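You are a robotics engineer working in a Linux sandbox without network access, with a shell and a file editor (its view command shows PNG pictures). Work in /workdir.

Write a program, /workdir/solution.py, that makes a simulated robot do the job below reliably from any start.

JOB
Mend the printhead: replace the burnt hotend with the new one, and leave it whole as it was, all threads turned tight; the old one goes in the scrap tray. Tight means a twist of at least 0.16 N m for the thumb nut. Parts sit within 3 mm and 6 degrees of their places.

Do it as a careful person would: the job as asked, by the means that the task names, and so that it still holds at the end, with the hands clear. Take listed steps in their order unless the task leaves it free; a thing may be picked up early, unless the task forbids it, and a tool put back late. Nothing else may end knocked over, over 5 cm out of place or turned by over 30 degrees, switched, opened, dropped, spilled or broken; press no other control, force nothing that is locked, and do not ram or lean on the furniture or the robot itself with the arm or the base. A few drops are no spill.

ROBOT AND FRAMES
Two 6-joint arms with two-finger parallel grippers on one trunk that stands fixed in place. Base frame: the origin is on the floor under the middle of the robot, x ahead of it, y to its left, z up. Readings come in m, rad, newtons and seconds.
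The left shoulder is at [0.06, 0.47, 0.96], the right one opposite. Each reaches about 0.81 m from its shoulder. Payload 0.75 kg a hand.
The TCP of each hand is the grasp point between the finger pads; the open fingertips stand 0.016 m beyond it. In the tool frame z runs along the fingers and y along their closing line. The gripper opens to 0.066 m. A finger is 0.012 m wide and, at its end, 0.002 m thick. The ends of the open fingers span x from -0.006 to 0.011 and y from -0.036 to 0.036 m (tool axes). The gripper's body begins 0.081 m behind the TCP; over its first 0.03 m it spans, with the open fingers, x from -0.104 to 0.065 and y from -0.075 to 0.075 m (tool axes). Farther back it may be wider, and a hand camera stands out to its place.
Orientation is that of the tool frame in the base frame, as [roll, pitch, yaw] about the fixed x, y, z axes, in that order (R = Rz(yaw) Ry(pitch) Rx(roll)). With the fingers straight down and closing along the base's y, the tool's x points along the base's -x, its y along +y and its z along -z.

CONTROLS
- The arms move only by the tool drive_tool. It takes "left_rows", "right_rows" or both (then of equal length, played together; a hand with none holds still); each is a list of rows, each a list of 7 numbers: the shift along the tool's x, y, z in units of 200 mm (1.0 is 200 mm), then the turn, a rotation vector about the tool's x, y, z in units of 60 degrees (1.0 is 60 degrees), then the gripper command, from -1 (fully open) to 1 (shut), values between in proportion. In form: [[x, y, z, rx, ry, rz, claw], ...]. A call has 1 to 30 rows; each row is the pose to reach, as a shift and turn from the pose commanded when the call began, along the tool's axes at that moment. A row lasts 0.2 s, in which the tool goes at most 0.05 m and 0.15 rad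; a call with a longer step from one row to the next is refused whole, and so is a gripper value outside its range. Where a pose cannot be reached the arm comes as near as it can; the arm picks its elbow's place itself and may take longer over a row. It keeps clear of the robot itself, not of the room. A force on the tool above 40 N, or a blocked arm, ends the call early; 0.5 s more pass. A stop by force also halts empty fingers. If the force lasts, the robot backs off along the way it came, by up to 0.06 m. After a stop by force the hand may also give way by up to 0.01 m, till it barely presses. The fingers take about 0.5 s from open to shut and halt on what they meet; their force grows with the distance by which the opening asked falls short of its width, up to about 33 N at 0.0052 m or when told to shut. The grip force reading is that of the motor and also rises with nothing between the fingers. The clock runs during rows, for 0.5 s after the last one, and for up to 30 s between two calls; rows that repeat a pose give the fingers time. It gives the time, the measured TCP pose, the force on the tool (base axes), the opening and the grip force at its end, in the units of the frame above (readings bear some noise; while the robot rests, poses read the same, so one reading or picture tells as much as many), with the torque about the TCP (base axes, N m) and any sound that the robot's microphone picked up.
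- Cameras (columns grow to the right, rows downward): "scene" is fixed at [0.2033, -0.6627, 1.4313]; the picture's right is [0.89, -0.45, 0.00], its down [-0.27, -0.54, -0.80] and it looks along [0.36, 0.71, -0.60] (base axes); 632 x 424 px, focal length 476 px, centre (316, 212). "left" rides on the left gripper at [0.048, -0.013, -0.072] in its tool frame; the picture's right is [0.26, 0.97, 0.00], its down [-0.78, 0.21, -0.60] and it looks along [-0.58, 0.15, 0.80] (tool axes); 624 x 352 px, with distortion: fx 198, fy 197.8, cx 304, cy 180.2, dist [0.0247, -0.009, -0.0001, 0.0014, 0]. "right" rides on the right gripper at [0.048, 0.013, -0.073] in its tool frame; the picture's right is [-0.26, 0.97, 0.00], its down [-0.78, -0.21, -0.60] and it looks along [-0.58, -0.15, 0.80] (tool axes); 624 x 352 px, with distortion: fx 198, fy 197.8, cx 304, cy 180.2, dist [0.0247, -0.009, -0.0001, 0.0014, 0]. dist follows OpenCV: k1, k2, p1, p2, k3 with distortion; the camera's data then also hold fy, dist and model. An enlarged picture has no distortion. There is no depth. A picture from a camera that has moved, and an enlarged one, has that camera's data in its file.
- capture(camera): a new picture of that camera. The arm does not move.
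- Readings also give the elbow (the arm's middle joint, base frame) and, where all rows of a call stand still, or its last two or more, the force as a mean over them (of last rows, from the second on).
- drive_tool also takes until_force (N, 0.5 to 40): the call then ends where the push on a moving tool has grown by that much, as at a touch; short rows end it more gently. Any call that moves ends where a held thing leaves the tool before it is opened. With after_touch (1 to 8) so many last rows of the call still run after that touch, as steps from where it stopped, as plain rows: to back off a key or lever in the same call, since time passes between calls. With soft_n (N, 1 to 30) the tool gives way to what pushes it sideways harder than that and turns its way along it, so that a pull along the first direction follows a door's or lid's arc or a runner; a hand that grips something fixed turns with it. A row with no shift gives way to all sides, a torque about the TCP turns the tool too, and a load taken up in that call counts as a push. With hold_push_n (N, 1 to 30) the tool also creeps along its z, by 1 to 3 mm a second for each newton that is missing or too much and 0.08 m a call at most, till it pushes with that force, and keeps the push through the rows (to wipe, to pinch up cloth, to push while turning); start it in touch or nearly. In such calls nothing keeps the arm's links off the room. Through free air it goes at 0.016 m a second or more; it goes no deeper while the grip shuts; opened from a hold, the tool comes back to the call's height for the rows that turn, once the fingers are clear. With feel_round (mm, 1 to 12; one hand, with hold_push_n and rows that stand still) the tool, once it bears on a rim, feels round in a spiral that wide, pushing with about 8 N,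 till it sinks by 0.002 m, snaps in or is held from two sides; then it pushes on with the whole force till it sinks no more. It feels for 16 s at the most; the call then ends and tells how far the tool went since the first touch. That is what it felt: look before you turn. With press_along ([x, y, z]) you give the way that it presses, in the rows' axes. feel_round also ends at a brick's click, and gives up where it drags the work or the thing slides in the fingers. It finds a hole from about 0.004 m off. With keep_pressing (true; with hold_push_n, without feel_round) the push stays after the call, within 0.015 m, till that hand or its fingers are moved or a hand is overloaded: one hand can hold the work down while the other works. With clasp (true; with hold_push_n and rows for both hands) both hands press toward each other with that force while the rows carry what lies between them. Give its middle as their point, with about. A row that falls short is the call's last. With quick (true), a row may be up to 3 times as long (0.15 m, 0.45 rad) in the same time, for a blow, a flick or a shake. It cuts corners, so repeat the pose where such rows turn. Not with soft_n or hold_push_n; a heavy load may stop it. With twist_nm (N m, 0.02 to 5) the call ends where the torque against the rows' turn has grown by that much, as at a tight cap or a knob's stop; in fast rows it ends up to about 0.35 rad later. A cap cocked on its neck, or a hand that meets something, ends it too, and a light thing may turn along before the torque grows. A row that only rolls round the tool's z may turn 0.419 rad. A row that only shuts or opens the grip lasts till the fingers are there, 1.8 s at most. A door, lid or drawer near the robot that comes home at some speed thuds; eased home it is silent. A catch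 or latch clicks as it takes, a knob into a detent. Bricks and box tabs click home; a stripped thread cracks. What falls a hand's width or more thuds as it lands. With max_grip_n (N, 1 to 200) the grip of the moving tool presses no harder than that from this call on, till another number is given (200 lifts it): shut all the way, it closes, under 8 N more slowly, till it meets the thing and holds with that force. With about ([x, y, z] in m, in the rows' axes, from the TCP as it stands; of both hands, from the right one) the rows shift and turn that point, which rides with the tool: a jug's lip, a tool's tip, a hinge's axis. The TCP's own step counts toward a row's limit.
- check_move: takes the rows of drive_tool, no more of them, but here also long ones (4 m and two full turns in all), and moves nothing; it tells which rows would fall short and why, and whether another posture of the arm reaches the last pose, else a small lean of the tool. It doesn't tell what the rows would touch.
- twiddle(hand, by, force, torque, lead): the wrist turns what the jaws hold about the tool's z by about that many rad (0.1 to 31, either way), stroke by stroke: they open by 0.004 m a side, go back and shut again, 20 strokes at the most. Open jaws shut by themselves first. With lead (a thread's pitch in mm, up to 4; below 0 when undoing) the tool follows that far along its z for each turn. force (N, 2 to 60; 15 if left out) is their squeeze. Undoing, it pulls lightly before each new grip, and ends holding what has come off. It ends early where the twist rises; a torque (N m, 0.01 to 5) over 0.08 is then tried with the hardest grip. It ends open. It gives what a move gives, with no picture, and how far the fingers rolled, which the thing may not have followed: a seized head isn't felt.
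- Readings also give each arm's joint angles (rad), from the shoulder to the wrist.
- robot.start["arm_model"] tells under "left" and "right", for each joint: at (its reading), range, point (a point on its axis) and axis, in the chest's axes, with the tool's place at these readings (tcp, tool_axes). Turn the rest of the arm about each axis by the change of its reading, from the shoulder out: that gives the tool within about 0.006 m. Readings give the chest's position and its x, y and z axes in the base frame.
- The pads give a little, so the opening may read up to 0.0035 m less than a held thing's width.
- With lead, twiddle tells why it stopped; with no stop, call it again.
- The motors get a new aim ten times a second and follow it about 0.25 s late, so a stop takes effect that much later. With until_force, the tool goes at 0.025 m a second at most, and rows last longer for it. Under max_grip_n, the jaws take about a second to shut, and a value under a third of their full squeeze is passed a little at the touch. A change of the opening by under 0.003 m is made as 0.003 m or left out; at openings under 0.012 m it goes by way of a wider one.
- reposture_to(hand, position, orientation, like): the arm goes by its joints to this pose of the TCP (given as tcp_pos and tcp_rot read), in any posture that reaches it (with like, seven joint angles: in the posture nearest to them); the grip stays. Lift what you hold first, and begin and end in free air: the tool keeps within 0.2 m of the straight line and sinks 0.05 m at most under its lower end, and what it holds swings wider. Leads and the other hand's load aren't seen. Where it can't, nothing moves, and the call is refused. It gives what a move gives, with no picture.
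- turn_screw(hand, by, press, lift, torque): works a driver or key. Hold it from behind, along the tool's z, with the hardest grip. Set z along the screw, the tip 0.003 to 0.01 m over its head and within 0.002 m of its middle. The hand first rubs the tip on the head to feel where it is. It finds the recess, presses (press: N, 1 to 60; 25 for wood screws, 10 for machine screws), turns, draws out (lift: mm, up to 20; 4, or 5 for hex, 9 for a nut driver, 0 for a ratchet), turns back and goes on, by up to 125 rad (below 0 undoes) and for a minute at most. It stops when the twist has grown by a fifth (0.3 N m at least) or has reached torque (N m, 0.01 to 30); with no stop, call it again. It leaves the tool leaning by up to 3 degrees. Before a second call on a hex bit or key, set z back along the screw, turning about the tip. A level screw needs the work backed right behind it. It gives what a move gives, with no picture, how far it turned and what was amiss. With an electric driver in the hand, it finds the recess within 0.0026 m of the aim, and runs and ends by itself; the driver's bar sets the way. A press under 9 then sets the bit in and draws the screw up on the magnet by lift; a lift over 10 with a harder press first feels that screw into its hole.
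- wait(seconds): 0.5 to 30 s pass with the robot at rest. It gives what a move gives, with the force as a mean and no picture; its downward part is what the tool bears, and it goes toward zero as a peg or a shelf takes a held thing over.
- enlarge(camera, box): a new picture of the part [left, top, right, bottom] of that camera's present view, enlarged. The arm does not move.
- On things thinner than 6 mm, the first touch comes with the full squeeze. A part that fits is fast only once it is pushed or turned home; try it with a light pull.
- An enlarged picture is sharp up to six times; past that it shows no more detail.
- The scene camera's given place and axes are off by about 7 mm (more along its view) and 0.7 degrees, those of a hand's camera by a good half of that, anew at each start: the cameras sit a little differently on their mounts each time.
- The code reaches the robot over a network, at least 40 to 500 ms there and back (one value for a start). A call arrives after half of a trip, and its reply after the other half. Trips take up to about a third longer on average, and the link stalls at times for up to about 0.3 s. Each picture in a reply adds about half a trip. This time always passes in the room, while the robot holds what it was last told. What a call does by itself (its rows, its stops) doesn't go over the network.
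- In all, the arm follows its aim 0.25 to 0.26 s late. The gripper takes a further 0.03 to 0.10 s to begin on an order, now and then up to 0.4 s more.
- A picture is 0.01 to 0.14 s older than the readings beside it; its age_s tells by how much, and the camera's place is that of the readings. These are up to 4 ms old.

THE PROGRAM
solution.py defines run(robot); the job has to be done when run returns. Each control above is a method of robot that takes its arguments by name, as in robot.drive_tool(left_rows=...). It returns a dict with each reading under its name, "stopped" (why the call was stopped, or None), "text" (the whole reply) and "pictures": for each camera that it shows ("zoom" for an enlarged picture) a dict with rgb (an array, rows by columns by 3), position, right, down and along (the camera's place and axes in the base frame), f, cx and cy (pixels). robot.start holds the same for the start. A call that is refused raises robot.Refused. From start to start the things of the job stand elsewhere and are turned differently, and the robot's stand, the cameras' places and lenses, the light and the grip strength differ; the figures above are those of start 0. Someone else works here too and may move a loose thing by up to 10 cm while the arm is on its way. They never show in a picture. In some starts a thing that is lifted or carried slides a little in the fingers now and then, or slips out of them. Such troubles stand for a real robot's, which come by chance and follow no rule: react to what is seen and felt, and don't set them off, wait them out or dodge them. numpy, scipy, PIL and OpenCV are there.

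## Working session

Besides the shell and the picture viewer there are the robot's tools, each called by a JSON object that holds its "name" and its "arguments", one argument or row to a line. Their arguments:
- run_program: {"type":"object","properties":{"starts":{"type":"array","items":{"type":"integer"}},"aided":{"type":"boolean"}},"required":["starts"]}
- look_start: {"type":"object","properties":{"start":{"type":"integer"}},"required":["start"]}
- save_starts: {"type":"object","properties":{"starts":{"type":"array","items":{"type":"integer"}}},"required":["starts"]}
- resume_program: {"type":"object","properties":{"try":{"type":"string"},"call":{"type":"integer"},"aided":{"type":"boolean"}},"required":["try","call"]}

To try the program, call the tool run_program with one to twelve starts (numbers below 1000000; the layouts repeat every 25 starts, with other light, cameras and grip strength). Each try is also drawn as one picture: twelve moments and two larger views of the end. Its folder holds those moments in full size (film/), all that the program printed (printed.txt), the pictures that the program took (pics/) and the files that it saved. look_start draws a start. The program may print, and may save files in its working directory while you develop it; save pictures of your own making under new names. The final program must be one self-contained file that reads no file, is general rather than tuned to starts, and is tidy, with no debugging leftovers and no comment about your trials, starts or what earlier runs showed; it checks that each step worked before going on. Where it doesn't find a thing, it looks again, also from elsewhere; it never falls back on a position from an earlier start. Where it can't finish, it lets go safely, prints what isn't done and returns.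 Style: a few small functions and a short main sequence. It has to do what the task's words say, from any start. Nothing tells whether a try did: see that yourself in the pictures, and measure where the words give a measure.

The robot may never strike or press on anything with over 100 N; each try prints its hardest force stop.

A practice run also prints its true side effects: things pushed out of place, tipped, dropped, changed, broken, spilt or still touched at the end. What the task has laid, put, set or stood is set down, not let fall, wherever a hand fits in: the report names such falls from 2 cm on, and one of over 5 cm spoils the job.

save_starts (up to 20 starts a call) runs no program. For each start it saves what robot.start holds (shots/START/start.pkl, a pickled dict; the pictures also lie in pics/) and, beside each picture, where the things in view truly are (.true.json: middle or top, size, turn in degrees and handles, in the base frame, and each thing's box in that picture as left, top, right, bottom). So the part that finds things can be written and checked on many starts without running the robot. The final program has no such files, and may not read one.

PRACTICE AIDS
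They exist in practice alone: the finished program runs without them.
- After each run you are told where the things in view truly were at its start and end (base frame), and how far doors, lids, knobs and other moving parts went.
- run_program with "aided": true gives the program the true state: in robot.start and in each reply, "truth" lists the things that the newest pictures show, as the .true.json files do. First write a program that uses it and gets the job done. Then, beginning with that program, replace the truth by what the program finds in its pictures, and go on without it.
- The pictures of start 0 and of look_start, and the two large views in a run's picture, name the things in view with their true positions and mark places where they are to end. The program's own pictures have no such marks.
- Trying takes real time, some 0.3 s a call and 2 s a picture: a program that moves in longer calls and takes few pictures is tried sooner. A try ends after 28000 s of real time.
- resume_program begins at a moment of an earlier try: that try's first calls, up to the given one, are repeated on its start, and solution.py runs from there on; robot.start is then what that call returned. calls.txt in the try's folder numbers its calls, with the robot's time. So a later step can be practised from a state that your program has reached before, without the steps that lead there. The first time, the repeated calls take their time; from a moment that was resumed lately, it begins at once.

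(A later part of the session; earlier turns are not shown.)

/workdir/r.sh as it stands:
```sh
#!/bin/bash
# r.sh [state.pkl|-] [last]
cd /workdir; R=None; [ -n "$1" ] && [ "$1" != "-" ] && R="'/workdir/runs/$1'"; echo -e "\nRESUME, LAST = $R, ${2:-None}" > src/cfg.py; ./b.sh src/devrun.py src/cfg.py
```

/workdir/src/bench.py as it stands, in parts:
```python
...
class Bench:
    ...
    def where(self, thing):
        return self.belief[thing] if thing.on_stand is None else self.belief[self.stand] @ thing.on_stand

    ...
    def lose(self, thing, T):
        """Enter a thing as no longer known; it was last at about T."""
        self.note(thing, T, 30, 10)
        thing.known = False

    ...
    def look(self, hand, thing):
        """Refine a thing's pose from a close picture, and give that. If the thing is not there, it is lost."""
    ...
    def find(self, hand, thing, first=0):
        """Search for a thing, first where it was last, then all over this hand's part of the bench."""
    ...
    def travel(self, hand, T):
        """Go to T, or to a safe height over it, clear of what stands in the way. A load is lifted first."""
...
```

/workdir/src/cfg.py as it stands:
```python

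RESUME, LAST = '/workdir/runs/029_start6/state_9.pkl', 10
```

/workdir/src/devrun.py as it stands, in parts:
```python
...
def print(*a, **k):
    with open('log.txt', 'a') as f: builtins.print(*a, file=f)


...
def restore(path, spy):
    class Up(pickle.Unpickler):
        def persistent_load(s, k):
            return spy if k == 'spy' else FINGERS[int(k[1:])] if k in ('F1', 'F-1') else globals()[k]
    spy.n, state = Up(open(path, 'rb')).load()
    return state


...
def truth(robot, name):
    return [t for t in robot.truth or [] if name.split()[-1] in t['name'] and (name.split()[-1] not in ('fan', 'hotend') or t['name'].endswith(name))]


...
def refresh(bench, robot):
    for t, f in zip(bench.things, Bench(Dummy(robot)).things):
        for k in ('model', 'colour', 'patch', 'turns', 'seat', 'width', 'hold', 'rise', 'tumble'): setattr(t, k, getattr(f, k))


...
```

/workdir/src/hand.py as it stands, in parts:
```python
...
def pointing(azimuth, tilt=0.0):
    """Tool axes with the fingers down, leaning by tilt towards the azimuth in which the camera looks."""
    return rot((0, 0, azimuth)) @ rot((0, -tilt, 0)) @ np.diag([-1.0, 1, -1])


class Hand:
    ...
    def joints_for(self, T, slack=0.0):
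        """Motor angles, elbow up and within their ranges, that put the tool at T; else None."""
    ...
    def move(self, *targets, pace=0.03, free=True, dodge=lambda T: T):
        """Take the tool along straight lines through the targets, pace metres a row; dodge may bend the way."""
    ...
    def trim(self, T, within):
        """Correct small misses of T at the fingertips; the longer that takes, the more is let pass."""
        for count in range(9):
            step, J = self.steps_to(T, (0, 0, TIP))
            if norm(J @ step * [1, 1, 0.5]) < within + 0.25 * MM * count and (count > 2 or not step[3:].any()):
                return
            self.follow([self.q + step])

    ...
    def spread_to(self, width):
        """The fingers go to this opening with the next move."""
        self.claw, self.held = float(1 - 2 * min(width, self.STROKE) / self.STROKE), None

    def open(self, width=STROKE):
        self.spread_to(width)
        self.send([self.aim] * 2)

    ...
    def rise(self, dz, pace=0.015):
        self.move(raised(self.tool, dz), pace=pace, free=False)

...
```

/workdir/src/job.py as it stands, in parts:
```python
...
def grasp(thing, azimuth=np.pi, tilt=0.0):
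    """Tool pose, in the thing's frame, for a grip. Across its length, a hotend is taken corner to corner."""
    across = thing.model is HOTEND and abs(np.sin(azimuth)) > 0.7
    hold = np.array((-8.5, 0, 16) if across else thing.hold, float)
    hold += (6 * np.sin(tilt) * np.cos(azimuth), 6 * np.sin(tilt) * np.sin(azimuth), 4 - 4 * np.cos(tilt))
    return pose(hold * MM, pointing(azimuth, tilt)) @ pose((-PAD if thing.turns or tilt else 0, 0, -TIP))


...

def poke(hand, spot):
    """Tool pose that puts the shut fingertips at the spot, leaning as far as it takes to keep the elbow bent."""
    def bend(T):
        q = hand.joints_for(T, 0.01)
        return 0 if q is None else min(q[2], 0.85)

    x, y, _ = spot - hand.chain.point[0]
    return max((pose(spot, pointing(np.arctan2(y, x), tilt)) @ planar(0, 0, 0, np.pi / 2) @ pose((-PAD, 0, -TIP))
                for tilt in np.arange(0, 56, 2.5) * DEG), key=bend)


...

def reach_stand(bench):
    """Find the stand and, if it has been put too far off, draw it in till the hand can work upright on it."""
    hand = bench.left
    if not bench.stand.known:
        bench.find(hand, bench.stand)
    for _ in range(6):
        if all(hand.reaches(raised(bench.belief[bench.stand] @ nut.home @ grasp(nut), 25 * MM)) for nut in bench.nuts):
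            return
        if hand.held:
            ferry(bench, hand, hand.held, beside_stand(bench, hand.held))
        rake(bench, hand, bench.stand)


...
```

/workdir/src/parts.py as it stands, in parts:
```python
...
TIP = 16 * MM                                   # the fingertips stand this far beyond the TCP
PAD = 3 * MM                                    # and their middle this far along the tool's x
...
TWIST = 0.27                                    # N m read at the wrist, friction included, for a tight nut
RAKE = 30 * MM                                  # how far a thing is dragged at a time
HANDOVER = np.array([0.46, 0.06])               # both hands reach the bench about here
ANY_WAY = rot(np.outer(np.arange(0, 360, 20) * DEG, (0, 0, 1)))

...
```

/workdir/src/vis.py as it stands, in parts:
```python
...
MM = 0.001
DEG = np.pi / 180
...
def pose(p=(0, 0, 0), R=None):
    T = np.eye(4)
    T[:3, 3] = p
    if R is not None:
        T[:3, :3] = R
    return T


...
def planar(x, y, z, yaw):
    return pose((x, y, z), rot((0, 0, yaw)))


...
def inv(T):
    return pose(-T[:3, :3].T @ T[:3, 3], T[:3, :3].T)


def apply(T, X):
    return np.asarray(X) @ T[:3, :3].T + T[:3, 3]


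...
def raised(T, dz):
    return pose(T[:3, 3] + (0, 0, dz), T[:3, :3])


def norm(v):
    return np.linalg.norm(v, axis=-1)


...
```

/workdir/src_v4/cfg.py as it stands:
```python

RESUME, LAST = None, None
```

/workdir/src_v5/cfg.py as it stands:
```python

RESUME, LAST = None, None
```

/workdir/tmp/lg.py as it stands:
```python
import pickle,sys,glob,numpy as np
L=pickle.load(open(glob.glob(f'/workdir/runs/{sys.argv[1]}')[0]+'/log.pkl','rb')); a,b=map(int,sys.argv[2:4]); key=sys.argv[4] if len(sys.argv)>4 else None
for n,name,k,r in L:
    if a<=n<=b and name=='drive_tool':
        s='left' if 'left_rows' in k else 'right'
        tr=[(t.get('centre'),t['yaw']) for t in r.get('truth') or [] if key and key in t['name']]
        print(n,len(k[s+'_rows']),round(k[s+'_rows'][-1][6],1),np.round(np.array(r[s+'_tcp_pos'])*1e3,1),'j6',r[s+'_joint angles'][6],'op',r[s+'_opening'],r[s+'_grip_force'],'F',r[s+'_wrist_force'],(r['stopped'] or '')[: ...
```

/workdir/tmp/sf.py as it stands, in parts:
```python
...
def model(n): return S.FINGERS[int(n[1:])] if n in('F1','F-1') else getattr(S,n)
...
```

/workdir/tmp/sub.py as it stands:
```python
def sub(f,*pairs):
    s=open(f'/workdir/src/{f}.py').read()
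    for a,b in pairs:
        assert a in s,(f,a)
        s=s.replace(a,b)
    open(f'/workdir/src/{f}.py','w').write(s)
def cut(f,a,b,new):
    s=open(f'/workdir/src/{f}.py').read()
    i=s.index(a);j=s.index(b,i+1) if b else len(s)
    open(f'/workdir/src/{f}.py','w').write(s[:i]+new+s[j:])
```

```bash
cd /workdir/tmp && nproc && (for a in "0 1 2 3 4 5 6" "7 8 9 10 11 12" "13 14 15 16 17 18" "19 20 21 22 23 24"; do python3 mock.py $a > mock_${a%% *}.txt 2>&1 & done; wait; cat mock_0.txt mock_7.txt mock_13.txt mock_19.txt | sed 's/([0-9, ]*) //g' | cut -c1-200); cd ..; ./r.sh 029_start6/state_9.pkl 10
```

```text
2
0 [0.48 0.37] [48.  6.] r tilt 25 az 0 [66.  5.] l tilt 45 az 244 [53. 19.] l tilt 0 az 0 515 214 21.9
1 [0.56 0.35] [49.  6.] r tilt 25 az 0 [66.  6.] l tilt 45 az 244 [49. 11.] l tilt 0 az 0 514 215 37.5
2 no truth
3 [0.49 0.31] [49.  6.] r tilt 25 az 356 [66.  5.] l tilt 45 az 244 [49. 10.] l tilt 0 az 0 514 214 37.8
4 [0.46 0.29] [48.  6.] r tilt 25 az 0 [65.  4.] l tilt 45 az 244 [48.  8.] l tilt 0 az 0 515 215 36.9
5 [0.57 0.29] [49.  6.] r tilt 30 az 0 [66.  7.] l tilt 45 az 244 [49. 10.] l tilt 0 az 0 518 215 26.3
6 [0.5  0.31] [48.  6.] r tilt 25 az 0 [65.  4.] l tilt 45 az 244 [48.  8.] l tilt 0 az 0 516 215 17.4
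7 [0.58 0.32] [49.  6.] r tilt 30 az 0 [67.  9.] l tilt 35 az 240 [49. 13.] l tilt 0 az 0 522 216 21.6
8 [0.57 0.37] [47.  6.] r tilt 25 az 0 [64.  2.] l tilt 50 az 244 [47. 16.] l tilt 0 az 0 532 217 18.1
9 [0.51 0.31] [49.  6.] r tilt 30 az 0 [66.  6.] l tilt 45 az 244 [49. 10.] l tilt 0 az 0 515 215 35.4
10 [0.53 0.28] [47.  6.] r tilt 25 az 0 [64.  3.] l tilt 45 az 240 [47.  6.] l tilt 0 az 0 516 215 31.3
11 [0.51 0.36] [48.  6.] r tilt 25 az 0 [65.  4.] l tilt 45 az 244 [50. 17.] l tilt 0 az 0 522 216 21.8
12 [0.47 0.37] [47.  6.] r tilt 25 az 0 [65.  5.] l tilt 40 az 244 [53. 19.] l tilt 0 az 0 514 214 20.3
13 [0.5 0.3] [48.  6.] r tilt 25 az 0 [65.  4.] l tilt 45 az 244 [48.  8.] l tilt 0 az 0 514 215 39.2
14 [0.49 0.31] [49.  6.] r tilt 30 az 0 [66.  5.] l tilt 45 az 244 [49.  9.] l tilt 0 az 0 517 215 36.9
15 [0.48 0.41] [48.  6.] r tilt 25 az 0 [65.  3.] l tilt 45 az 240 [47. 17.] l tilt 0 az 0 534 217 20.0
16 [0.53 0.4 ] [49.  6.] r tilt 30 az 0 [66.  4.] l tilt 50 az 244 [51. 18.] l tilt 0 az 0 523 216 22.2
17 [0.51 0.3 ] [49.  6.] r tilt 25 az 0 [66.  6.] l tilt 40 az 240 [49.  9.] l tilt 0 az 0 514 214 32.3
18 [0.56 0.36] [47.  6.] r tilt 25 az 0 [65.  3.] l tilt 45 az 240 [47. 16.] l tilt 0 az 0 529 217 21.1
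19 [0.58 0.39] [47.  6.] r tilt 25 az 0 [64.  4.] l tilt 40 az 240 [47. 17.] l tilt 0 az 0 530 217 20.1
20 [0.52 0.29] [48.  6.] r tilt 25 az 0 [65.  4.] l tilt 45 az 244 [48.  8.] l tilt 0 az 0 515 215 35.2
21 [0.59 0.29] [48.  6.] r tilt 25 az 0 [65.  5.] l tilt 40 az 244 [48.  9.] l tilt 0 az 0 514 214 35.3
22 [0.56 0.38] [48.  6.] r tilt 25 az 0 [66.  5.] l tilt 45 az 244 [48. 19.] l tilt 0 az 0 523 216 23.0
23 [0.58 0.46] [47.  6.] r tilt 25 az 0 [64.  6.] l tilt 35 az 244 [47. 20.] l tilt 0 az 0 531 217 17.7
24 [0.51 0.35] [48.  6.] r tilt 25 az 0 [65.  6.] l tilt 40 az 244 [48. 10.] l tilt 0 az 0 514 214 24.4
```

{"name": "resume_program", "arguments": {
  "try": "029_start6",
  "call": 231,
  "aided": true
}}

```text
start 6: the program ran to its end; ended at 634 s after 76 calls; force stops 0; side effects: none; picture: runs/035_start6/film.png
truly, at the start (base frame, m): print head stand middle [0.501, 0.302, 0.782], turned -84.0 degrees; new hotend middle [0.653, 0.049, 0.76], turned 92.0 degrees; clamp plate middle [0.5, 0.312, 0.788], turned -84.0 degrees; heat sink fan middle [0.5, 0.312, 0.799], turned -84.0 degrees; fan guard middle [0.5, 0.312, 0.811], turned -84.0 degrees; air duct middle [0.495, 0.35, 0.776], turned -84.0 degrees; thumb nut middle [0.522, 0.294, 0.821], turned -84.0 degrees; thumb nut middle [0.478, 0.329, 0.821], turned -84.0 degrees; scrap tray top [0.651, -0.333, 0.752], turned -90.0 degrees; print head board middle [0.582, -0.138, 0.744], turned -90.0 degrees
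truly, at the end (base frame, m): print head stand middle [0.5, 0.302, 0.782], turned -85.0 degrees; new hotend middle [0.498, 0.319, 0.772], turned -174.0 degrees; clamp plate middle [0.585, 0.426, 0.744], turned -84.0 degrees; heat sink fan middle [0.464, 0.484, 0.747], turned -84.0 degrees; fan guard middle [0.605, 0.336, 0.744], turned -84.0 degrees; air duct middle [0.537, 0.19, 0.755], turned -84.0 degrees; thumb nut middle [0.451, 0.423, 0.746], turned -92.0 degrees; thumb nut middle [0.51, 0.422, 0.746], turned -56.0 degrees; burnt hotend middle [0.645, -0.331, 0.764], turned 168.0 degrees; scrap tray top [0.651, -0.334, 0.752], turned -90.0 degrees; scrap tray middle [0.651, -0.334, 0.763], turned -90.0 degrees; print head board middle [0.582, -0.138, 0.744], turned -90.0 degrees; print head leaflet middle [0.857, -0.13, 0.873], turned -90.0 degrees
DONE 307 634.1
```

```bash
cd /workdir && ./r.sh 029_start7/state_3.pkl 5
```

```text
(no output)
```

{"name": "resume_program", "arguments": {
  "try": "029_start7",
  "call": 120,
  "aided": true
}}

```text
start 7: the program ran to its end; ended at 712 s after 159 calls; force stops 0; side effects: none; picture: runs/036_start7/film.png
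truly, at the start (base frame, m): print head stand middle [0.578, 0.309, 0.782], turned -109.0 degrees; new hotend middle [0.667, 0.101, 0.76], turned 92.0 degrees; clamp plate middle [0.581, 0.319, 0.788], turned -109.0 degrees; heat sink fan middle [0.581, 0.319, 0.799], turned -109.0 degrees; fan guard middle [0.581, 0.319, 0.811], turned -109.0 degrees; air duct middle [0.594, 0.356, 0.776], turned -109.0 degrees; thumb nut middle [0.594, 0.293, 0.821], turned -109.0 degrees; thumb nut middle [0.569, 0.344, 0.821], turned -109.0 degrees; scrap tray top [0.665, -0.281, 0.752], turned -90.0 degrees; print head board middle [0.596, -0.086, 0.744], turned -90.0 degrees
truly, at the end (base frame, m): print head stand middle [0.627, 0.311, 0.782], turned -90.0 degrees; new hotend middle [0.667, 0.101, 0.76], turned 92.0 degrees; clamp plate middle [0.626, 0.321, 0.788], turned -90.0 degrees; heat sink fan middle [0.523, 0.268, 0.747], turned -90.0 degrees; fan guard middle [0.523, 0.412, 0.744], turned -90.0 degrees; air duct middle [0.626, 0.36, 0.776], turned -90.0 degrees; thumb nut middle [0.467, 0.366, 0.746], turned -152.0 degrees; thumb nut middle [0.468, 0.318, 0.746], turned -120.0 degrees; scrap tray top [0.665, -0.281, 0.752], turned -90.0 degrees; scrap tray middle [0.665, -0.281, 0.763], turned -90.0 degrees; print head board middle [0.596, -0.086, 0.744], turned -90.0 degrees; print head leaflet middle [0.862, -0.1, 0.873], turned -90.0 degrees
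DONE 279 711.5
```

```bash
cd /workdir && grep -v "^ *File\|^    \(~\|[a-z]\)\|recover" runs/036_start7/log.txt | cut -c1-200 | head -50; python3 tmp/lg.py 036_start7 120 150 "stand" | cut -c1-200
```

```text
=== 3 take_off fan guard
> pick_up call 120 t=0 left fan guard
  match 122 stand 0.25 [ 9.72 -1.91  7.85] [-0.46 -1.58  0.09] f=339
  match 122 stand 0.29 [16.82 -3.94  5.65] [-0.33 -1.13  0.61] f=339
  match 122 stand 0.50 [32.08  1.81  1.21] [-0.01 -0.25 17.6 ] f=339
Trying again: the stand is not where it was.
  survey 129 stand [array([608., 261., 796.]), array([635., 259., 796.])]
  match 130 stand 0.96 [ 0.1  -0.01  0.81] [-0.02  0.1  -0.01] f=289
  recognise 130 stand [608. 261. 796.] True 0 [([0.627, 0.311, 0.782], 0)]
> rake call 130 t=310.7 left stand
  match 132 stand 0.96 [-1.28  0.29 -0.35] [-0.    0.03 -0.15] f=385
  survey 138 stand [array([607., 262., 796.]), array([635., 260., 796.])]
  match 139 stand 0.96 [ 0.11 -0.09  1.33] [ 0.1   0.01 -0.04] f=332
  recognise 139 stand [607. 262. 796.] True 0 [([0.627, 0.311, 0.782], 0)]
> rake call 139 t=336.9 left stand
  match 141 stand 0.96 [-0.81 -0.3  -0.71] [-0.03  0.   -0.18] f=387
  survey 148 stand [array([607., 262., 796.]), array([635., 260., 796.])]
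  match 149 stand 0.97 [ 0.05 -0.06  1.04] [ 0.07 -0.04 -0.02] f=337
  recognise 149 stand [607. 262. 796.] True 0 [([0.627, 0.311, 0.782], 0)]
> rake call 149 t=365.0 left stand
  match 151 stand 0.95 [-0.67  0.16 -1.16] [-0.02  0.05 -0.15] f=400
  survey 156 stand [array([607., 262., 796.]), array([634., 260., 796.])]
  match 157 stand 0.96 [ 0.05 -0.05  1.04] [ 0.04 -0.06 -0.02] f=328
  recognise 157 stand [607. 262. 796.] True 0 [([0.626, 0.311, 0.782], 0)]
> rake call 157 t=389.9 left stand
  match 159 stand 0.95 [-0.53 -0.09 -1.05] [-0.02  0.02 -0.12] f=400
  survey 165 stand [array([606., 262., 796.]), array([633., 260., 796.])]
  match 166 stand 0.96 [ 0.06 -0.04  0.89] [ 0.03 -0.03 -0.02] f=328
  recognise 166 stand [606. 262. 796.] True 0 [([0.626, 0.311, 0.782], 0)]
> rake call 166 t=416.4 left stand
  match 168 stand 0.97 [-0.64 -0.27 -0.9 ] [-0.01  0.02 -0.11] f=403
  survey 173 stand [array([607., 262., 796.]), array([634., 260., 796.])]
  match 174 stand 0.96 [ 0.03 -0.02  0.71] [ 0.01 -0.03 -0.01] f=330
  recognise 174 stand [607. 262. 796.] True 0 [([0.626, 0.311, 0.782], 0)]
> rake call 174 t=441.4 left stand
  match 176 stand 0.97 [-0.35 -0.09 -0.73] [-0.    0.02 -0.17] f=399
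  survey 182 stand [array([607., 262., 796.]), array([634., 260., 796.])]
  match 183 stand 0.96 [ 0.02 -0.03  0.74] [ 0.03 -0.06 -0.01] f=329
  recognise 183 stand [607. 262. 796.] True 0 [([0.626, 0.311, 0.782], 0)]
> pick_up call 183 t=467.7 left fan guard
  match 185 stand 0.96 [-1.41  1.15 -0.89] [-0.03  0.1  -0.09] f=344
  match 187 stand 0.95 [-0.12  0.28 -0.1 ] [-0.    0.01 -0.03] f=312
  match 198 stand 0.93 [-0.47  0.16  0.09] [ 0.07 -0.06  0.18] f=337
  load 199 fan guard 1.00 [-0.55 -0.03 -0.12] [ 0.02 -0.2  -0.15] open 0.053
> set_down call 199 t=500.0 left
  load 201 fan guard 0.99 [-0.04  0.04  0.09] [-0.07 -0.12  0.  ] open 0.053
  match 205 fan guard 0.99 [-0.08 -0.68  0.36] [-0.01 -0.05  0.06] f=502
== checkpoint 4 call 205 time 511.4 cpu 41 02:28:11
=== 4 take_off fan
> rake call 205 t=511.4 left stand
121 8 -1.0 [582.7 318.1 851.4] j6 1.531 op 0.066 0.1 F [-2.8, 1.2, -0.5]  ([0.627, 0.311, 0.782], -90.0)
123 2 -1.0 [583.2 318.4 851.7] j6 1.529 op 0.066 0.0 F [1.0, -0.6, -0.7]  ([0.627, 0.311, 0.782], -90.0)
124 6 -1.0 [582.  318.7 876.4] j6 1.532 op 0.066 0.1 F [-7.4, 1.3, -3.1]  ([0.627, 0.311, 0.782], -90.0)
125 2 -1.0 [582.2 318.7 876.8] j6 1.532 op 0.066 0.1 F [-5.3, 1.8, -2.9]  ([0.627, 0.311, 0.782], -90.0)
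126 2 -1.0 [ 595.8 -322.6  988.3] j6 0.003 op 0.066 0.1 F [0.0, -0.1, -0.6]  ([0.627, 0.311, 0.782], -90.0)
127 2 -1.0 [ 595.8 -322.6  988.3] j6 0.003 op 0.066 0.1 F [0.0, -0.2, 0.5]  ([0.627, 0.311, 0.782], -90.0)
128 16 -1.0 [570.4 335.7 979.1] j6 -0.005 op 0.066 0.0 F [2.9, 0.2, -0.4]  ([0.627, 0.311, 0.782], -90.0)
131 17 0.4 [626.6 263.4 844.2] j6 -1.546 op 0.0201 0.0 F [7.6, -3.7, -0.3]  ([0.627, 0.311, 0.782], -90.0)
133 7 1.0 [626.8 262.7 826.5] j6 -1.548 op 0.0 25.7 F [-16.4, 6.3, 0.2]  ([0.627, 0.311, 0.782], -90.0)
134 5 1.0 [623.2 261.8 820. ] j6 -1.543 op 0.0 25.7 F [-5.4, 1.8, -0.3]  ([0.627, 0.311, 0.782], -90.0)
135 25 1.0 [598.6 272.2 846.4] j6 -1.548 op 0.0 25.5 F [15.6, -6.1, 0.0]  ([0.627, 0.311, 0.782], -90.0)
136 2 -1.0 [598.3 272.3 846.1] j6 -1.548 op 0.066 0.1 F [11.9, -5.1, 0.1]  ([0.627, 0.311, 0.782], -90.0)
137 17 -1.0 [576.4 343.3 973.2] j6 0.0 op 0.066 0.2 F [11.6, -2.6, 2.8]  ([0.627, 0.311, 0.782], -90.0)
140 17 0.4 [626.2 264.5 846.8] j6 -1.548 op 0.0202 0.1 F [13.0, -5.0, 1.3]  ([0.627, 0.311, 0.782], -90.0)
142 8 1.0 [622.5 261.6 816.8] j6 -1.543 op 0.0 24.8 F [14.4, -6.7, -0.8]  ([0.627, 0.311, 0.782], -90.0)
143 5 1.0 [623.4 263.8 818.2] j6 -1.546 op 0.0 24.4 F [-7.6, 3.1, -2.0]  ([0.627, 0.311, 0.782], -90.0)
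144 5 1.0 [625.6 262.7 822.4] j6 -1.55 op 0.0 23.6 F [-12.9, 4.4, -2.2]  ([0.627, 0.311, 0.782], -90.0)
145 25 1.0 [596.5 271.9 849.6] j6 -1.548 op 0.0 24.5 F [-9.3, 3.3, -3.6]  ([0.627, 0.311, 0.782], -90.0)
146 2 -1.0 [597.  272.3 850.1] j6 -1.548 op 0.0658 0.1 F [1.0, -1.4, -2.0]  ([0.627, 0.311, 0.782], -90.0)
147 17 -1.0 [576.1 347.1 980.9] j6 -0.01 op 0.0658 0.1 F [0.2, -0.2, -0.9]  ([0.627, 0.311, 0.782], -90.0)
150 17 0.4 [625.4 261.1 848.5] j6 -1.545 op 0.0201 0.0 F [-2.7, 0.8, -0.7]  ([0.627, 0.311, 0.782], -90.0)
```

```bash
cd /workdir && cat > src/x16.py <<'E'


def main(robot):
    bench, first = restore(RESUME, robot); refresh(bench, robot)
    hand, stand = bench.left, bench.stand
    bench.lose(stand, bench.belief[stand])
    bench.travel(hand, raised(bench.belief[stand] @ bench.guard.home @ grasp(bench.guard), 0.04))
    bench.find(hand, stand)
    shoulder = hand.chain.point[0]
    def tell(tag):
        tip = apply(inv(bench.belief[stand]) @ hand.tool, (PAD, 0, TIP))
        print(tag, hand.robot.n, tip * 1e3, hand.reply['left_wrist_force'], hand.q, [(t['centre'], t['yaw'], t['tilt']) for t in truth(robot, 'stand')])
    for roll in (0.0, 2.7):
        spot = apply(bench.belief[stand], (0.053, 0, 0.046))
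        x, y, _ = spot - shoulder
        def P(spot, tilt=12 * DEG): return pose(spot, pointing(np.arctan2(y, x), tilt)) @ planar(0, 0, 0, roll) @ pose((-PAD, 0, -TIP))
        hand.spread_to(20 * MM)
        bench.travel(hand, raised(P(spot), 0.04)); bench.look(hand, stand)
        spot = apply(bench.belief[stand], (0.053, 0, 0.046))
        hand.spread_to(0); hand.move(raised(P(spot), 0.018), pace=0.008); hand.trim(raised(P(spot), 0.018), 0.001); tell('over')
        hand.move(raised(P(spot), -0.010), pace=0.005, free=False); tell('down')
        way = (shoulder - spot) * (1, 1, 0); way /= norm(way)
        for d in (10, 20, 30):
            hand.move(raised(P(spot + way * d * MM), -0.010), pace=0.005, free=False); tell(d)
        hand.rise(0.05); hand.open(); bench.lose(stand, bench.belief[stand]); bench.find(hand, stand)
E
echo -e "\nRESUME, LAST = '/workdir/runs/029_start7/state_3.pkl', None" > src/cfg.py; ./b.sh src/devrun.py src/cfg.py src/x16.py
```

```text
(no output)
```

{"name": "resume_program", "arguments": {
  "try": "029_start7",
  "call": 120,
  "aided": true
}}

```text
start 7: the program ran to its end; ended at 377 s after 34 calls; force stops 0; side effects: none; picture: runs/037_start7/film.png
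truly, at the start (base frame, m): print head stand middle [0.578, 0.309, 0.782], turned -109.0 degrees; new hotend middle [0.667, 0.101, 0.76], turned 92.0 degrees; clamp plate middle [0.581, 0.319, 0.788], turned -109.0 degrees; heat sink fan middle [0.581, 0.319, 0.799], turned -109.0 degrees; fan guard middle [0.581, 0.319, 0.811], turned -109.0 degrees; air duct middle [0.594, 0.356, 0.776], turned -109.0 degrees; thumb nut middle [0.594, 0.293, 0.821], turned -109.0 degrees; thumb nut middle [0.569, 0.344, 0.821], turned -109.0 degrees; scrap tray top [0.665, -0.281, 0.752], turned -90.0 degrees; print head board middle [0.596, -0.086, 0.744], turned -90.0 degrees
truly, at the end (base frame, m): print head stand middle [0.579, 0.31, 0.782], turned -109.0 degrees; new hotend middle [0.667, 0.101, 0.76], turned 92.0 degrees; clamp plate middle [0.582, 0.32, 0.788], turned -109.0 degrees; heat sink fan middle [0.582, 0.32, 0.799], turned -109.0 degrees; fan guard middle [0.583, 0.32, 0.811], turned -109.0 degrees; air duct middle [0.595, 0.357, 0.776], turned -109.0 degrees; thumb nut middle [0.467, 0.366, 0.746], turned -152.0 degrees; thumb nut middle [0.468, 0.318, 0.746], turned -120.0 degrees; burnt hotend middle [0.584, 0.326, 0.772], turned 74.0 degrees; scrap tray top [0.665, -0.281, 0.752], turned -90.0 degrees; scrap tray middle [0.665, -0.281, 0.763], turned -90.0 degrees; print head board middle [0.596, -0.086, 0.744], turned -90.0 degrees; print head leaflet middle [0.862, -0.1, 0.873], turned -90.0 degrees
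```

```bash
cd /workdir && grep -v "^ *File\|^    \(~\|[a-z]\)\|recover" runs/037_start7/log.txt | cut -c1-200 | head -50
```

```text
  survey 123 stand [array([572., 258., 796.])]
  match 124 stand 0.97 [ 0.03 -0.01  0.47] [ 0.03  0.13 -0.  ] f=307
  recognise 124 stand [572. 258. 796.] True 0 [([0.579, 0.31, 0.782], 0)]
  match 126 stand 0.93 [-1.23  1.13  0.06] [0.14 0.16 0.2 ] f=330
over 130 [52.69 -0.24 63.65] [0.0, 0.1, -1.4] [ 0.4   0.68  1.38 -0.06  0.86  0.02] [([0.579, 0.31, 0.782], -109.0, 0)]
down 131 [52.99  7.99 56.15] [-3.8, 1.6, 15.1] [ 0.39  0.69  1.38 -0.04  0.8   0.01] [([0.579, 0.31, 0.782], -109.0, 0)]
10 132 [52.51  5.52 56.78] [13.3, -5.8, 9.6] [ 0.4   0.67  1.44 -0.05  0.74  0.02] [([0.579, 0.31, 0.782], -109.0, 0)]
20 133 [52.49 -6.73 56.91] [5.5, -2.1, 8.9] [ 0.39  0.64  1.5  -0.04  0.72  0.01] [([0.579, 0.31, 0.782], -109.0, 0)]
30 134 [ 51.94 -13.74  56.98] [14.1, -5.3, 10.6] [ 0.4   0.61  1.55 -0.05  0.68  0.02] [([0.579, 0.31, 0.782], -109.0, 0)]
  survey 138 stand [array([574., 257., 796.])]
  match 139 stand 0.98 [0.02 0.02 0.61] [-0.08 -0.1  -0.02] f=316
  recognise 139 stand [574. 257. 796.] True 0 [([0.579, 0.31, 0.782], 0)]
  match 142 stand 0.93 [-2.07  0.26 -0.57] [-0.06  0.09  0.02] f=332
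over 144 [52.88 -0.58 63.74] [-6.3, 1.8, -0.5] [ 0.4   0.65  1.43 -0.05  0.82 -2.68] [([0.579, 0.31, 0.782], -109.0, 0)]
down 145 [52.87  7.72 56.53] [1.4, -0.9, 16.7] [ 0.4   0.67  1.44 -0.04  0.77 -2.68] [([0.579, 0.31, 0.782], -109.0, 0)]
10 146 [52.74  5.64 56.91] [11.7, -4.6, 9.3] [ 0.4   0.65  1.48 -0.05  0.71 -2.67] [([0.579, 0.31, 0.782], -109.0, 0)]
20 147 [52.16 -7.97 56.68] [11.8, -5.4, 9.3] [ 0.4   0.61  1.55 -0.05  0.69 -2.67] [([0.579, 0.31, 0.782], -109.0, 0)]
30 148 [ 51.58 -13.92  56.92] [14.1, -6.4, 9.6] [ 0.4   0.59  1.59 -0.05  0.66 -2.67] [([0.579, 0.31, 0.782], -109.0, 0)]
  survey 153 stand [array([549., 272., 796.]), array([574., 258., 796.])]
  match 154 stand 0.98 [0.01 0.01 0.45] [-0.05 -0.02  0.  ] f=332
  recognise 154 stand [549. 272. 796.] True 0 [([0.579, 0.31, 0.782], 0)]
```

```bash
cd /workdir && PYTHONPATH=tmp python3 - <<'E'
from sub import *
cut('job','def poke(','def reach_stand(','''def easiest(hand, poses):
    """The first of the poses that leaves the elbow well bent, or else the one that bends it most."""
    def bend(T):
        q = hand.joints_for(T, 0.01)
        return 0 if q is None else min(q[2], 0.85)

    return max(poses, key=bend)


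def scrape(hand, thing, T, away):
    """Tool poses between which the shut fingertips, pressed on a thing at T, drag it from a point or towards the shoulder."""
    shoulder = hand.chain.point[0]
    spots = apply(T, np.array([(-25, 0, 0), (9, 0, 0)] if thing.model is HOTEND else [thing.patch]) * MM)
    spot = np.r_[spots[np.argmin(norm(spots - shoulder)), :2], apply(T, thing.model.corners)[:, 2].max() - 10 * MM]
    way = (shoulder - spot if away is None else spot - away) * (1, 1, 0)
    x, y, _ = spot - shoulder
    return [easiest(hand, (pose(p, pointing(np.arctan2(y, x), tilt)) @ planar(0, 0, 0, np.pi / 2) @ pose((-PAD, 0, -TIP))
                           for tilt in np.arange(0, 56, 2.5) * DEG)) for p in (spot, spot + way / norm(way) * RAKE)]


def hook(hand, T):
    """Tool poses between which one finger, behind the extruder, draws the stand at T towards the shoulder."""
    far = np.sign((T[:3, 3] - hand.chain.point[0]) @ T[:3, 1])
    start = easiest(hand, (T @ pose(np.array([57, 27 * far, 45]) * MM, rot((far * lean, 0, 0)) @ pointing(np.pi))
                           @ pose((-PAD, far * HOOK / 2, -TIP)) for lean in np.arange(0, 26, 2.5) * DEG))
    return start, pose(-far * RAKE * T[:3, 1]) @ start


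def rake(bench, hand, thing, away=None):
    """Drag a thing that can't be lifted some way from a point, or else towards the shoulder."""
    def path():
        return hook(hand, bench.where(thing)) if heavy else scrape(hand, thing, bench.where(thing), away)

    heavy = thing is bench.stand
    hand.spread_to(HOOK)
    bench.travel(hand, raised(path()[0], 45 * MM))
    bench.look(hand, thing)
    start, end = path()
    hand.spread_to(HOOK * heavy)
    hand.move(raised(start, 20 * MM), pace=0.008)
    hand.trim(raised(start, 20 * MM), 2 * MM)
    hand.move(start, end, raised(end, 50 * MM), pace=0.005, free=False)
    hand.open()
    bench.lose(thing, bench.where(thing))
    bench.find(hand, thing)


''')
sub('parts',("RAKE = 30 * MM                                  # how far a thing is dragged at a time\n","RAKE = 30 * MM                                  # how far a thing is dragged at a time\nHOOK = 58 * MM                                  # the opening with which the stand is dragged\n"))
E
./r.sh 029_start7/state_3.pkl 4
```

```text
(no output)
```

{"name": "resume_program", "arguments": {
  "try": "029_start7",
  "call": 120,
  "aided": true
}}

```text
start 7: the program ran to its end; ended at 385 s after 41 calls; force stops 0; side effects: none; picture: runs/038_start7/film.png
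truly, at the start (base frame, m): print head stand middle [0.578, 0.309, 0.782], turned -109.0 degrees; new hotend middle [0.667, 0.101, 0.76], turned 92.0 degrees; clamp plate middle [0.581, 0.319, 0.788], turned -109.0 degrees; heat sink fan middle [0.581, 0.319, 0.799], turned -109.0 degrees; fan guard middle [0.581, 0.319, 0.811], turned -109.0 degrees; air duct middle [0.594, 0.356, 0.776], turned -109.0 degrees; thumb nut middle [0.594, 0.293, 0.821], turned -109.0 degrees; thumb nut middle [0.569, 0.344, 0.821], turned -109.0 degrees; scrap tray top [0.665, -0.281, 0.752], turned -90.0 degrees; print head board middle [0.596, -0.086, 0.744], turned -90.0 degrees
truly, at the end (base frame, m): print head stand middle [0.609, 0.31, 0.782], turned -101.0 degrees; clamp plate middle [0.611, 0.32, 0.788], turned -101.0 degrees; heat sink fan middle [0.611, 0.32, 0.799], turned -101.0 degrees; fan guard middle [0.52, 0.412, 0.744], turned -101.0 degrees; air duct middle [0.618, 0.358, 0.776], turned -101.0 degrees; thumb nut middle [0.467, 0.366, 0.746], turned -152.0 degrees; thumb nut middle [0.468, 0.318, 0.746], turned -120.0 degrees; burnt hotend middle [0.612, 0.327, 0.772], turned 80.0 degrees; scrap tray top [0.665, -0.281, 0.752], turned -90.0 degrees; scrap tray middle [0.665, -0.281, 0.763], turned -90.0 degrees; print head board middle [0.596, -0.086, 0.744], turned -90.0 degrees; print head leaflet middle [0.862, -0.1, 0.873], turned -90.0 degrees
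DONE 161 384.5
```

```bash
cd /workdir && grep -v "^ *File\|^    \(~\|[a-z]\)\|recover" runs/038_start7/log.txt | cut -c1-200 | head -50; python3 tmp/lg.py 038_start7 130 150 "stand" | cut -c1-200
```

```text
=== 3 take_off fan guard
> pick_up call 120 t=0 left fan guard
  match 122 stand 0.23 [ 9.7  -1.88  8.  ] [-0.48 -1.58  0.12] f=339
  match 122 stand 0.27 [10.82  5.59  1.23] [-0.07 -0.29  7.21] f=339
  match 122 stand 0.48 [33.93  1.9   0.51] [-0.03 -0.16 14.94] f=339
Trying again: the stand is not where it was.
  survey 129 stand [array([608., 261., 796.]), array([635., 259., 796.])]
  match 130 stand 0.96 [ 0.17 -0.07  0.78] [ 0.    0.1  -0.05] f=292
  recognise 130 stand [608. 261. 796.] True 0 [([0.627, 0.311, 0.782], 0)]
> rake call 130 t=310.6 left stand
  match 132 stand 0.95 [-2.41  2.05 -0.87] [ 0.17  0.22 -0.02] f=278
  survey 137 stand [array([583., 263., 796.]), array([610., 256., 796.])]
  match 138 stand 0.94 [-0.   -0.02  1.34] [ 0.03 -0.22 -0.01] f=332
  recognise 138 stand [610. 256. 796.] True 0 [([0.61, 0.31, 0.782], 0)]
> pick_up call 138 t=336.7 left fan guard
  match 140 stand 0.96 [-1.42  1.01 -0.56] [-0.05  0.1  -0.03] f=336
  match 142 stand 0.95 [-0.18  0.23 -0.06] [-0.    0.02  0.01] f=316
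  match 152 stand 0.94 [-0.63  0.04  0.22] [-0.    0.03 -0.2 ] f=351
  load 153 fan guard 0.99 [ 0.04 -0.11  0.23] [ 0.68  0.43 -0.21] open 0.053
> set_down call 153 t=367.2 left
  load 155 fan guard 0.99 [-0.04  0.01  0.03] [ 0.12 -0.07  0.04] open 0.053
  match 159 fan guard 0.98 [ 0.16 -0.16  0.35] [-0.   -0.07 -0.3 ] f=488
== checkpoint 4 call 159 time 377.9 cpu 15 02:37:44
131 20 -0.8 [626.6 264.4 838.9] j6 1.965 op 0.058 0.2 F [13.4, -5.3, 0.9]  ([0.627, 0.311, 0.782], -90.0)
133 7 -0.8 [623.4 263.8 818.8] j6 1.97 op 0.058 0.1 F [-13.3, 4.6, -0.5]  ([0.627, 0.311, 0.782], -90.0)
134 26 -0.8 [590.2 264.3 843.2] j6 1.986 op 0.058 0.0 F [-6.5, 2.8, -2.9]  ([0.61, 0.31, 0.782], -101.0)
135 2 -1.0 [590.6 264.2 843.7] j6 1.986 op 0.066 0.0 F [-4.6, 1.2, -2.2]  ([0.61, 0.31, 0.782], -101.0)
136 20 -1.0 [574.9 346.6 976.9] j6 -0.007 op 0.066 0.1 F [9.2, -3.4, 2.8]  ([0.61, 0.31, 0.782], -101.0)
139 17 -1.0 [613.6 317.2 850.6] j6 1.665 op 0.066 0.1 F [13.3, -3.7, 1.4]  ([0.61, 0.31, 0.782], -101.0)
141 6 -1.0 [612.7 318.6 838.6] j6 1.663 op 0.066 0.0 F [-8.0, 2.2, -1.3]  ([0.61, 0.31, 0.782], -101.0)
143 5 -1.0 [614.3 318.8 839.7] j6 1.662 op 0.066 0.2 F [-1.1, -0.4, 1.2]  ([0.61, 0.31, 0.782], -101.0)
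144 5 -1.0 [612.4 322.  836.4] j6 1.658 op 0.066 0.1 F [-12.0, 3.6, -0.8]  ([0.61, 0.31, 0.782], -101.0)
145 6 -1.0 [613.  321.1 824.3] j6 1.658 op 0.066 0.1 F [12.3, -4.2, 0.7]  ([0.61, 0.31, 0.782], -101.0)
146 5 -1.0 [611.6 322.  823.9] j6 1.655 op 0.066 0.1 F [-13.3, 3.9, -2.0]  ([0.61, 0.31, 0.782], -101.0)
147 5 -1.0 [612.9 320.5 825.4] j6 1.653 op 0.066 0.0 F [-6.6, 2.1, -1.3]  ([0.61, 0.31, 0.782], -101.0)
148 5 -1.0 [613.2 321.1 823.3] j6 1.66 op 0.066 0.1 F [1.0, -1.0, -1.5]  ([0.61, 0.31, 0.782], -101.0)
149 2 1.0 [612.8 321.3 823.4] j6 1.66 op 0.053 32.9 F [-2.0, 0.3, 0.3]  ([0.61, 0.31, 0.782], -101.0)
150 8 1.0 [610.8 321.6 840.4] j6 1.658 op 0.053 33.0 F [14.3, -4.0, -3.5]  ([0.609, 0.31, 0.783], -101.0)
```

```bash
cd /workdir && rm -rf src_v6 && cp -r src src_v6 && ./r.sh -
```

```text
(no output)
```

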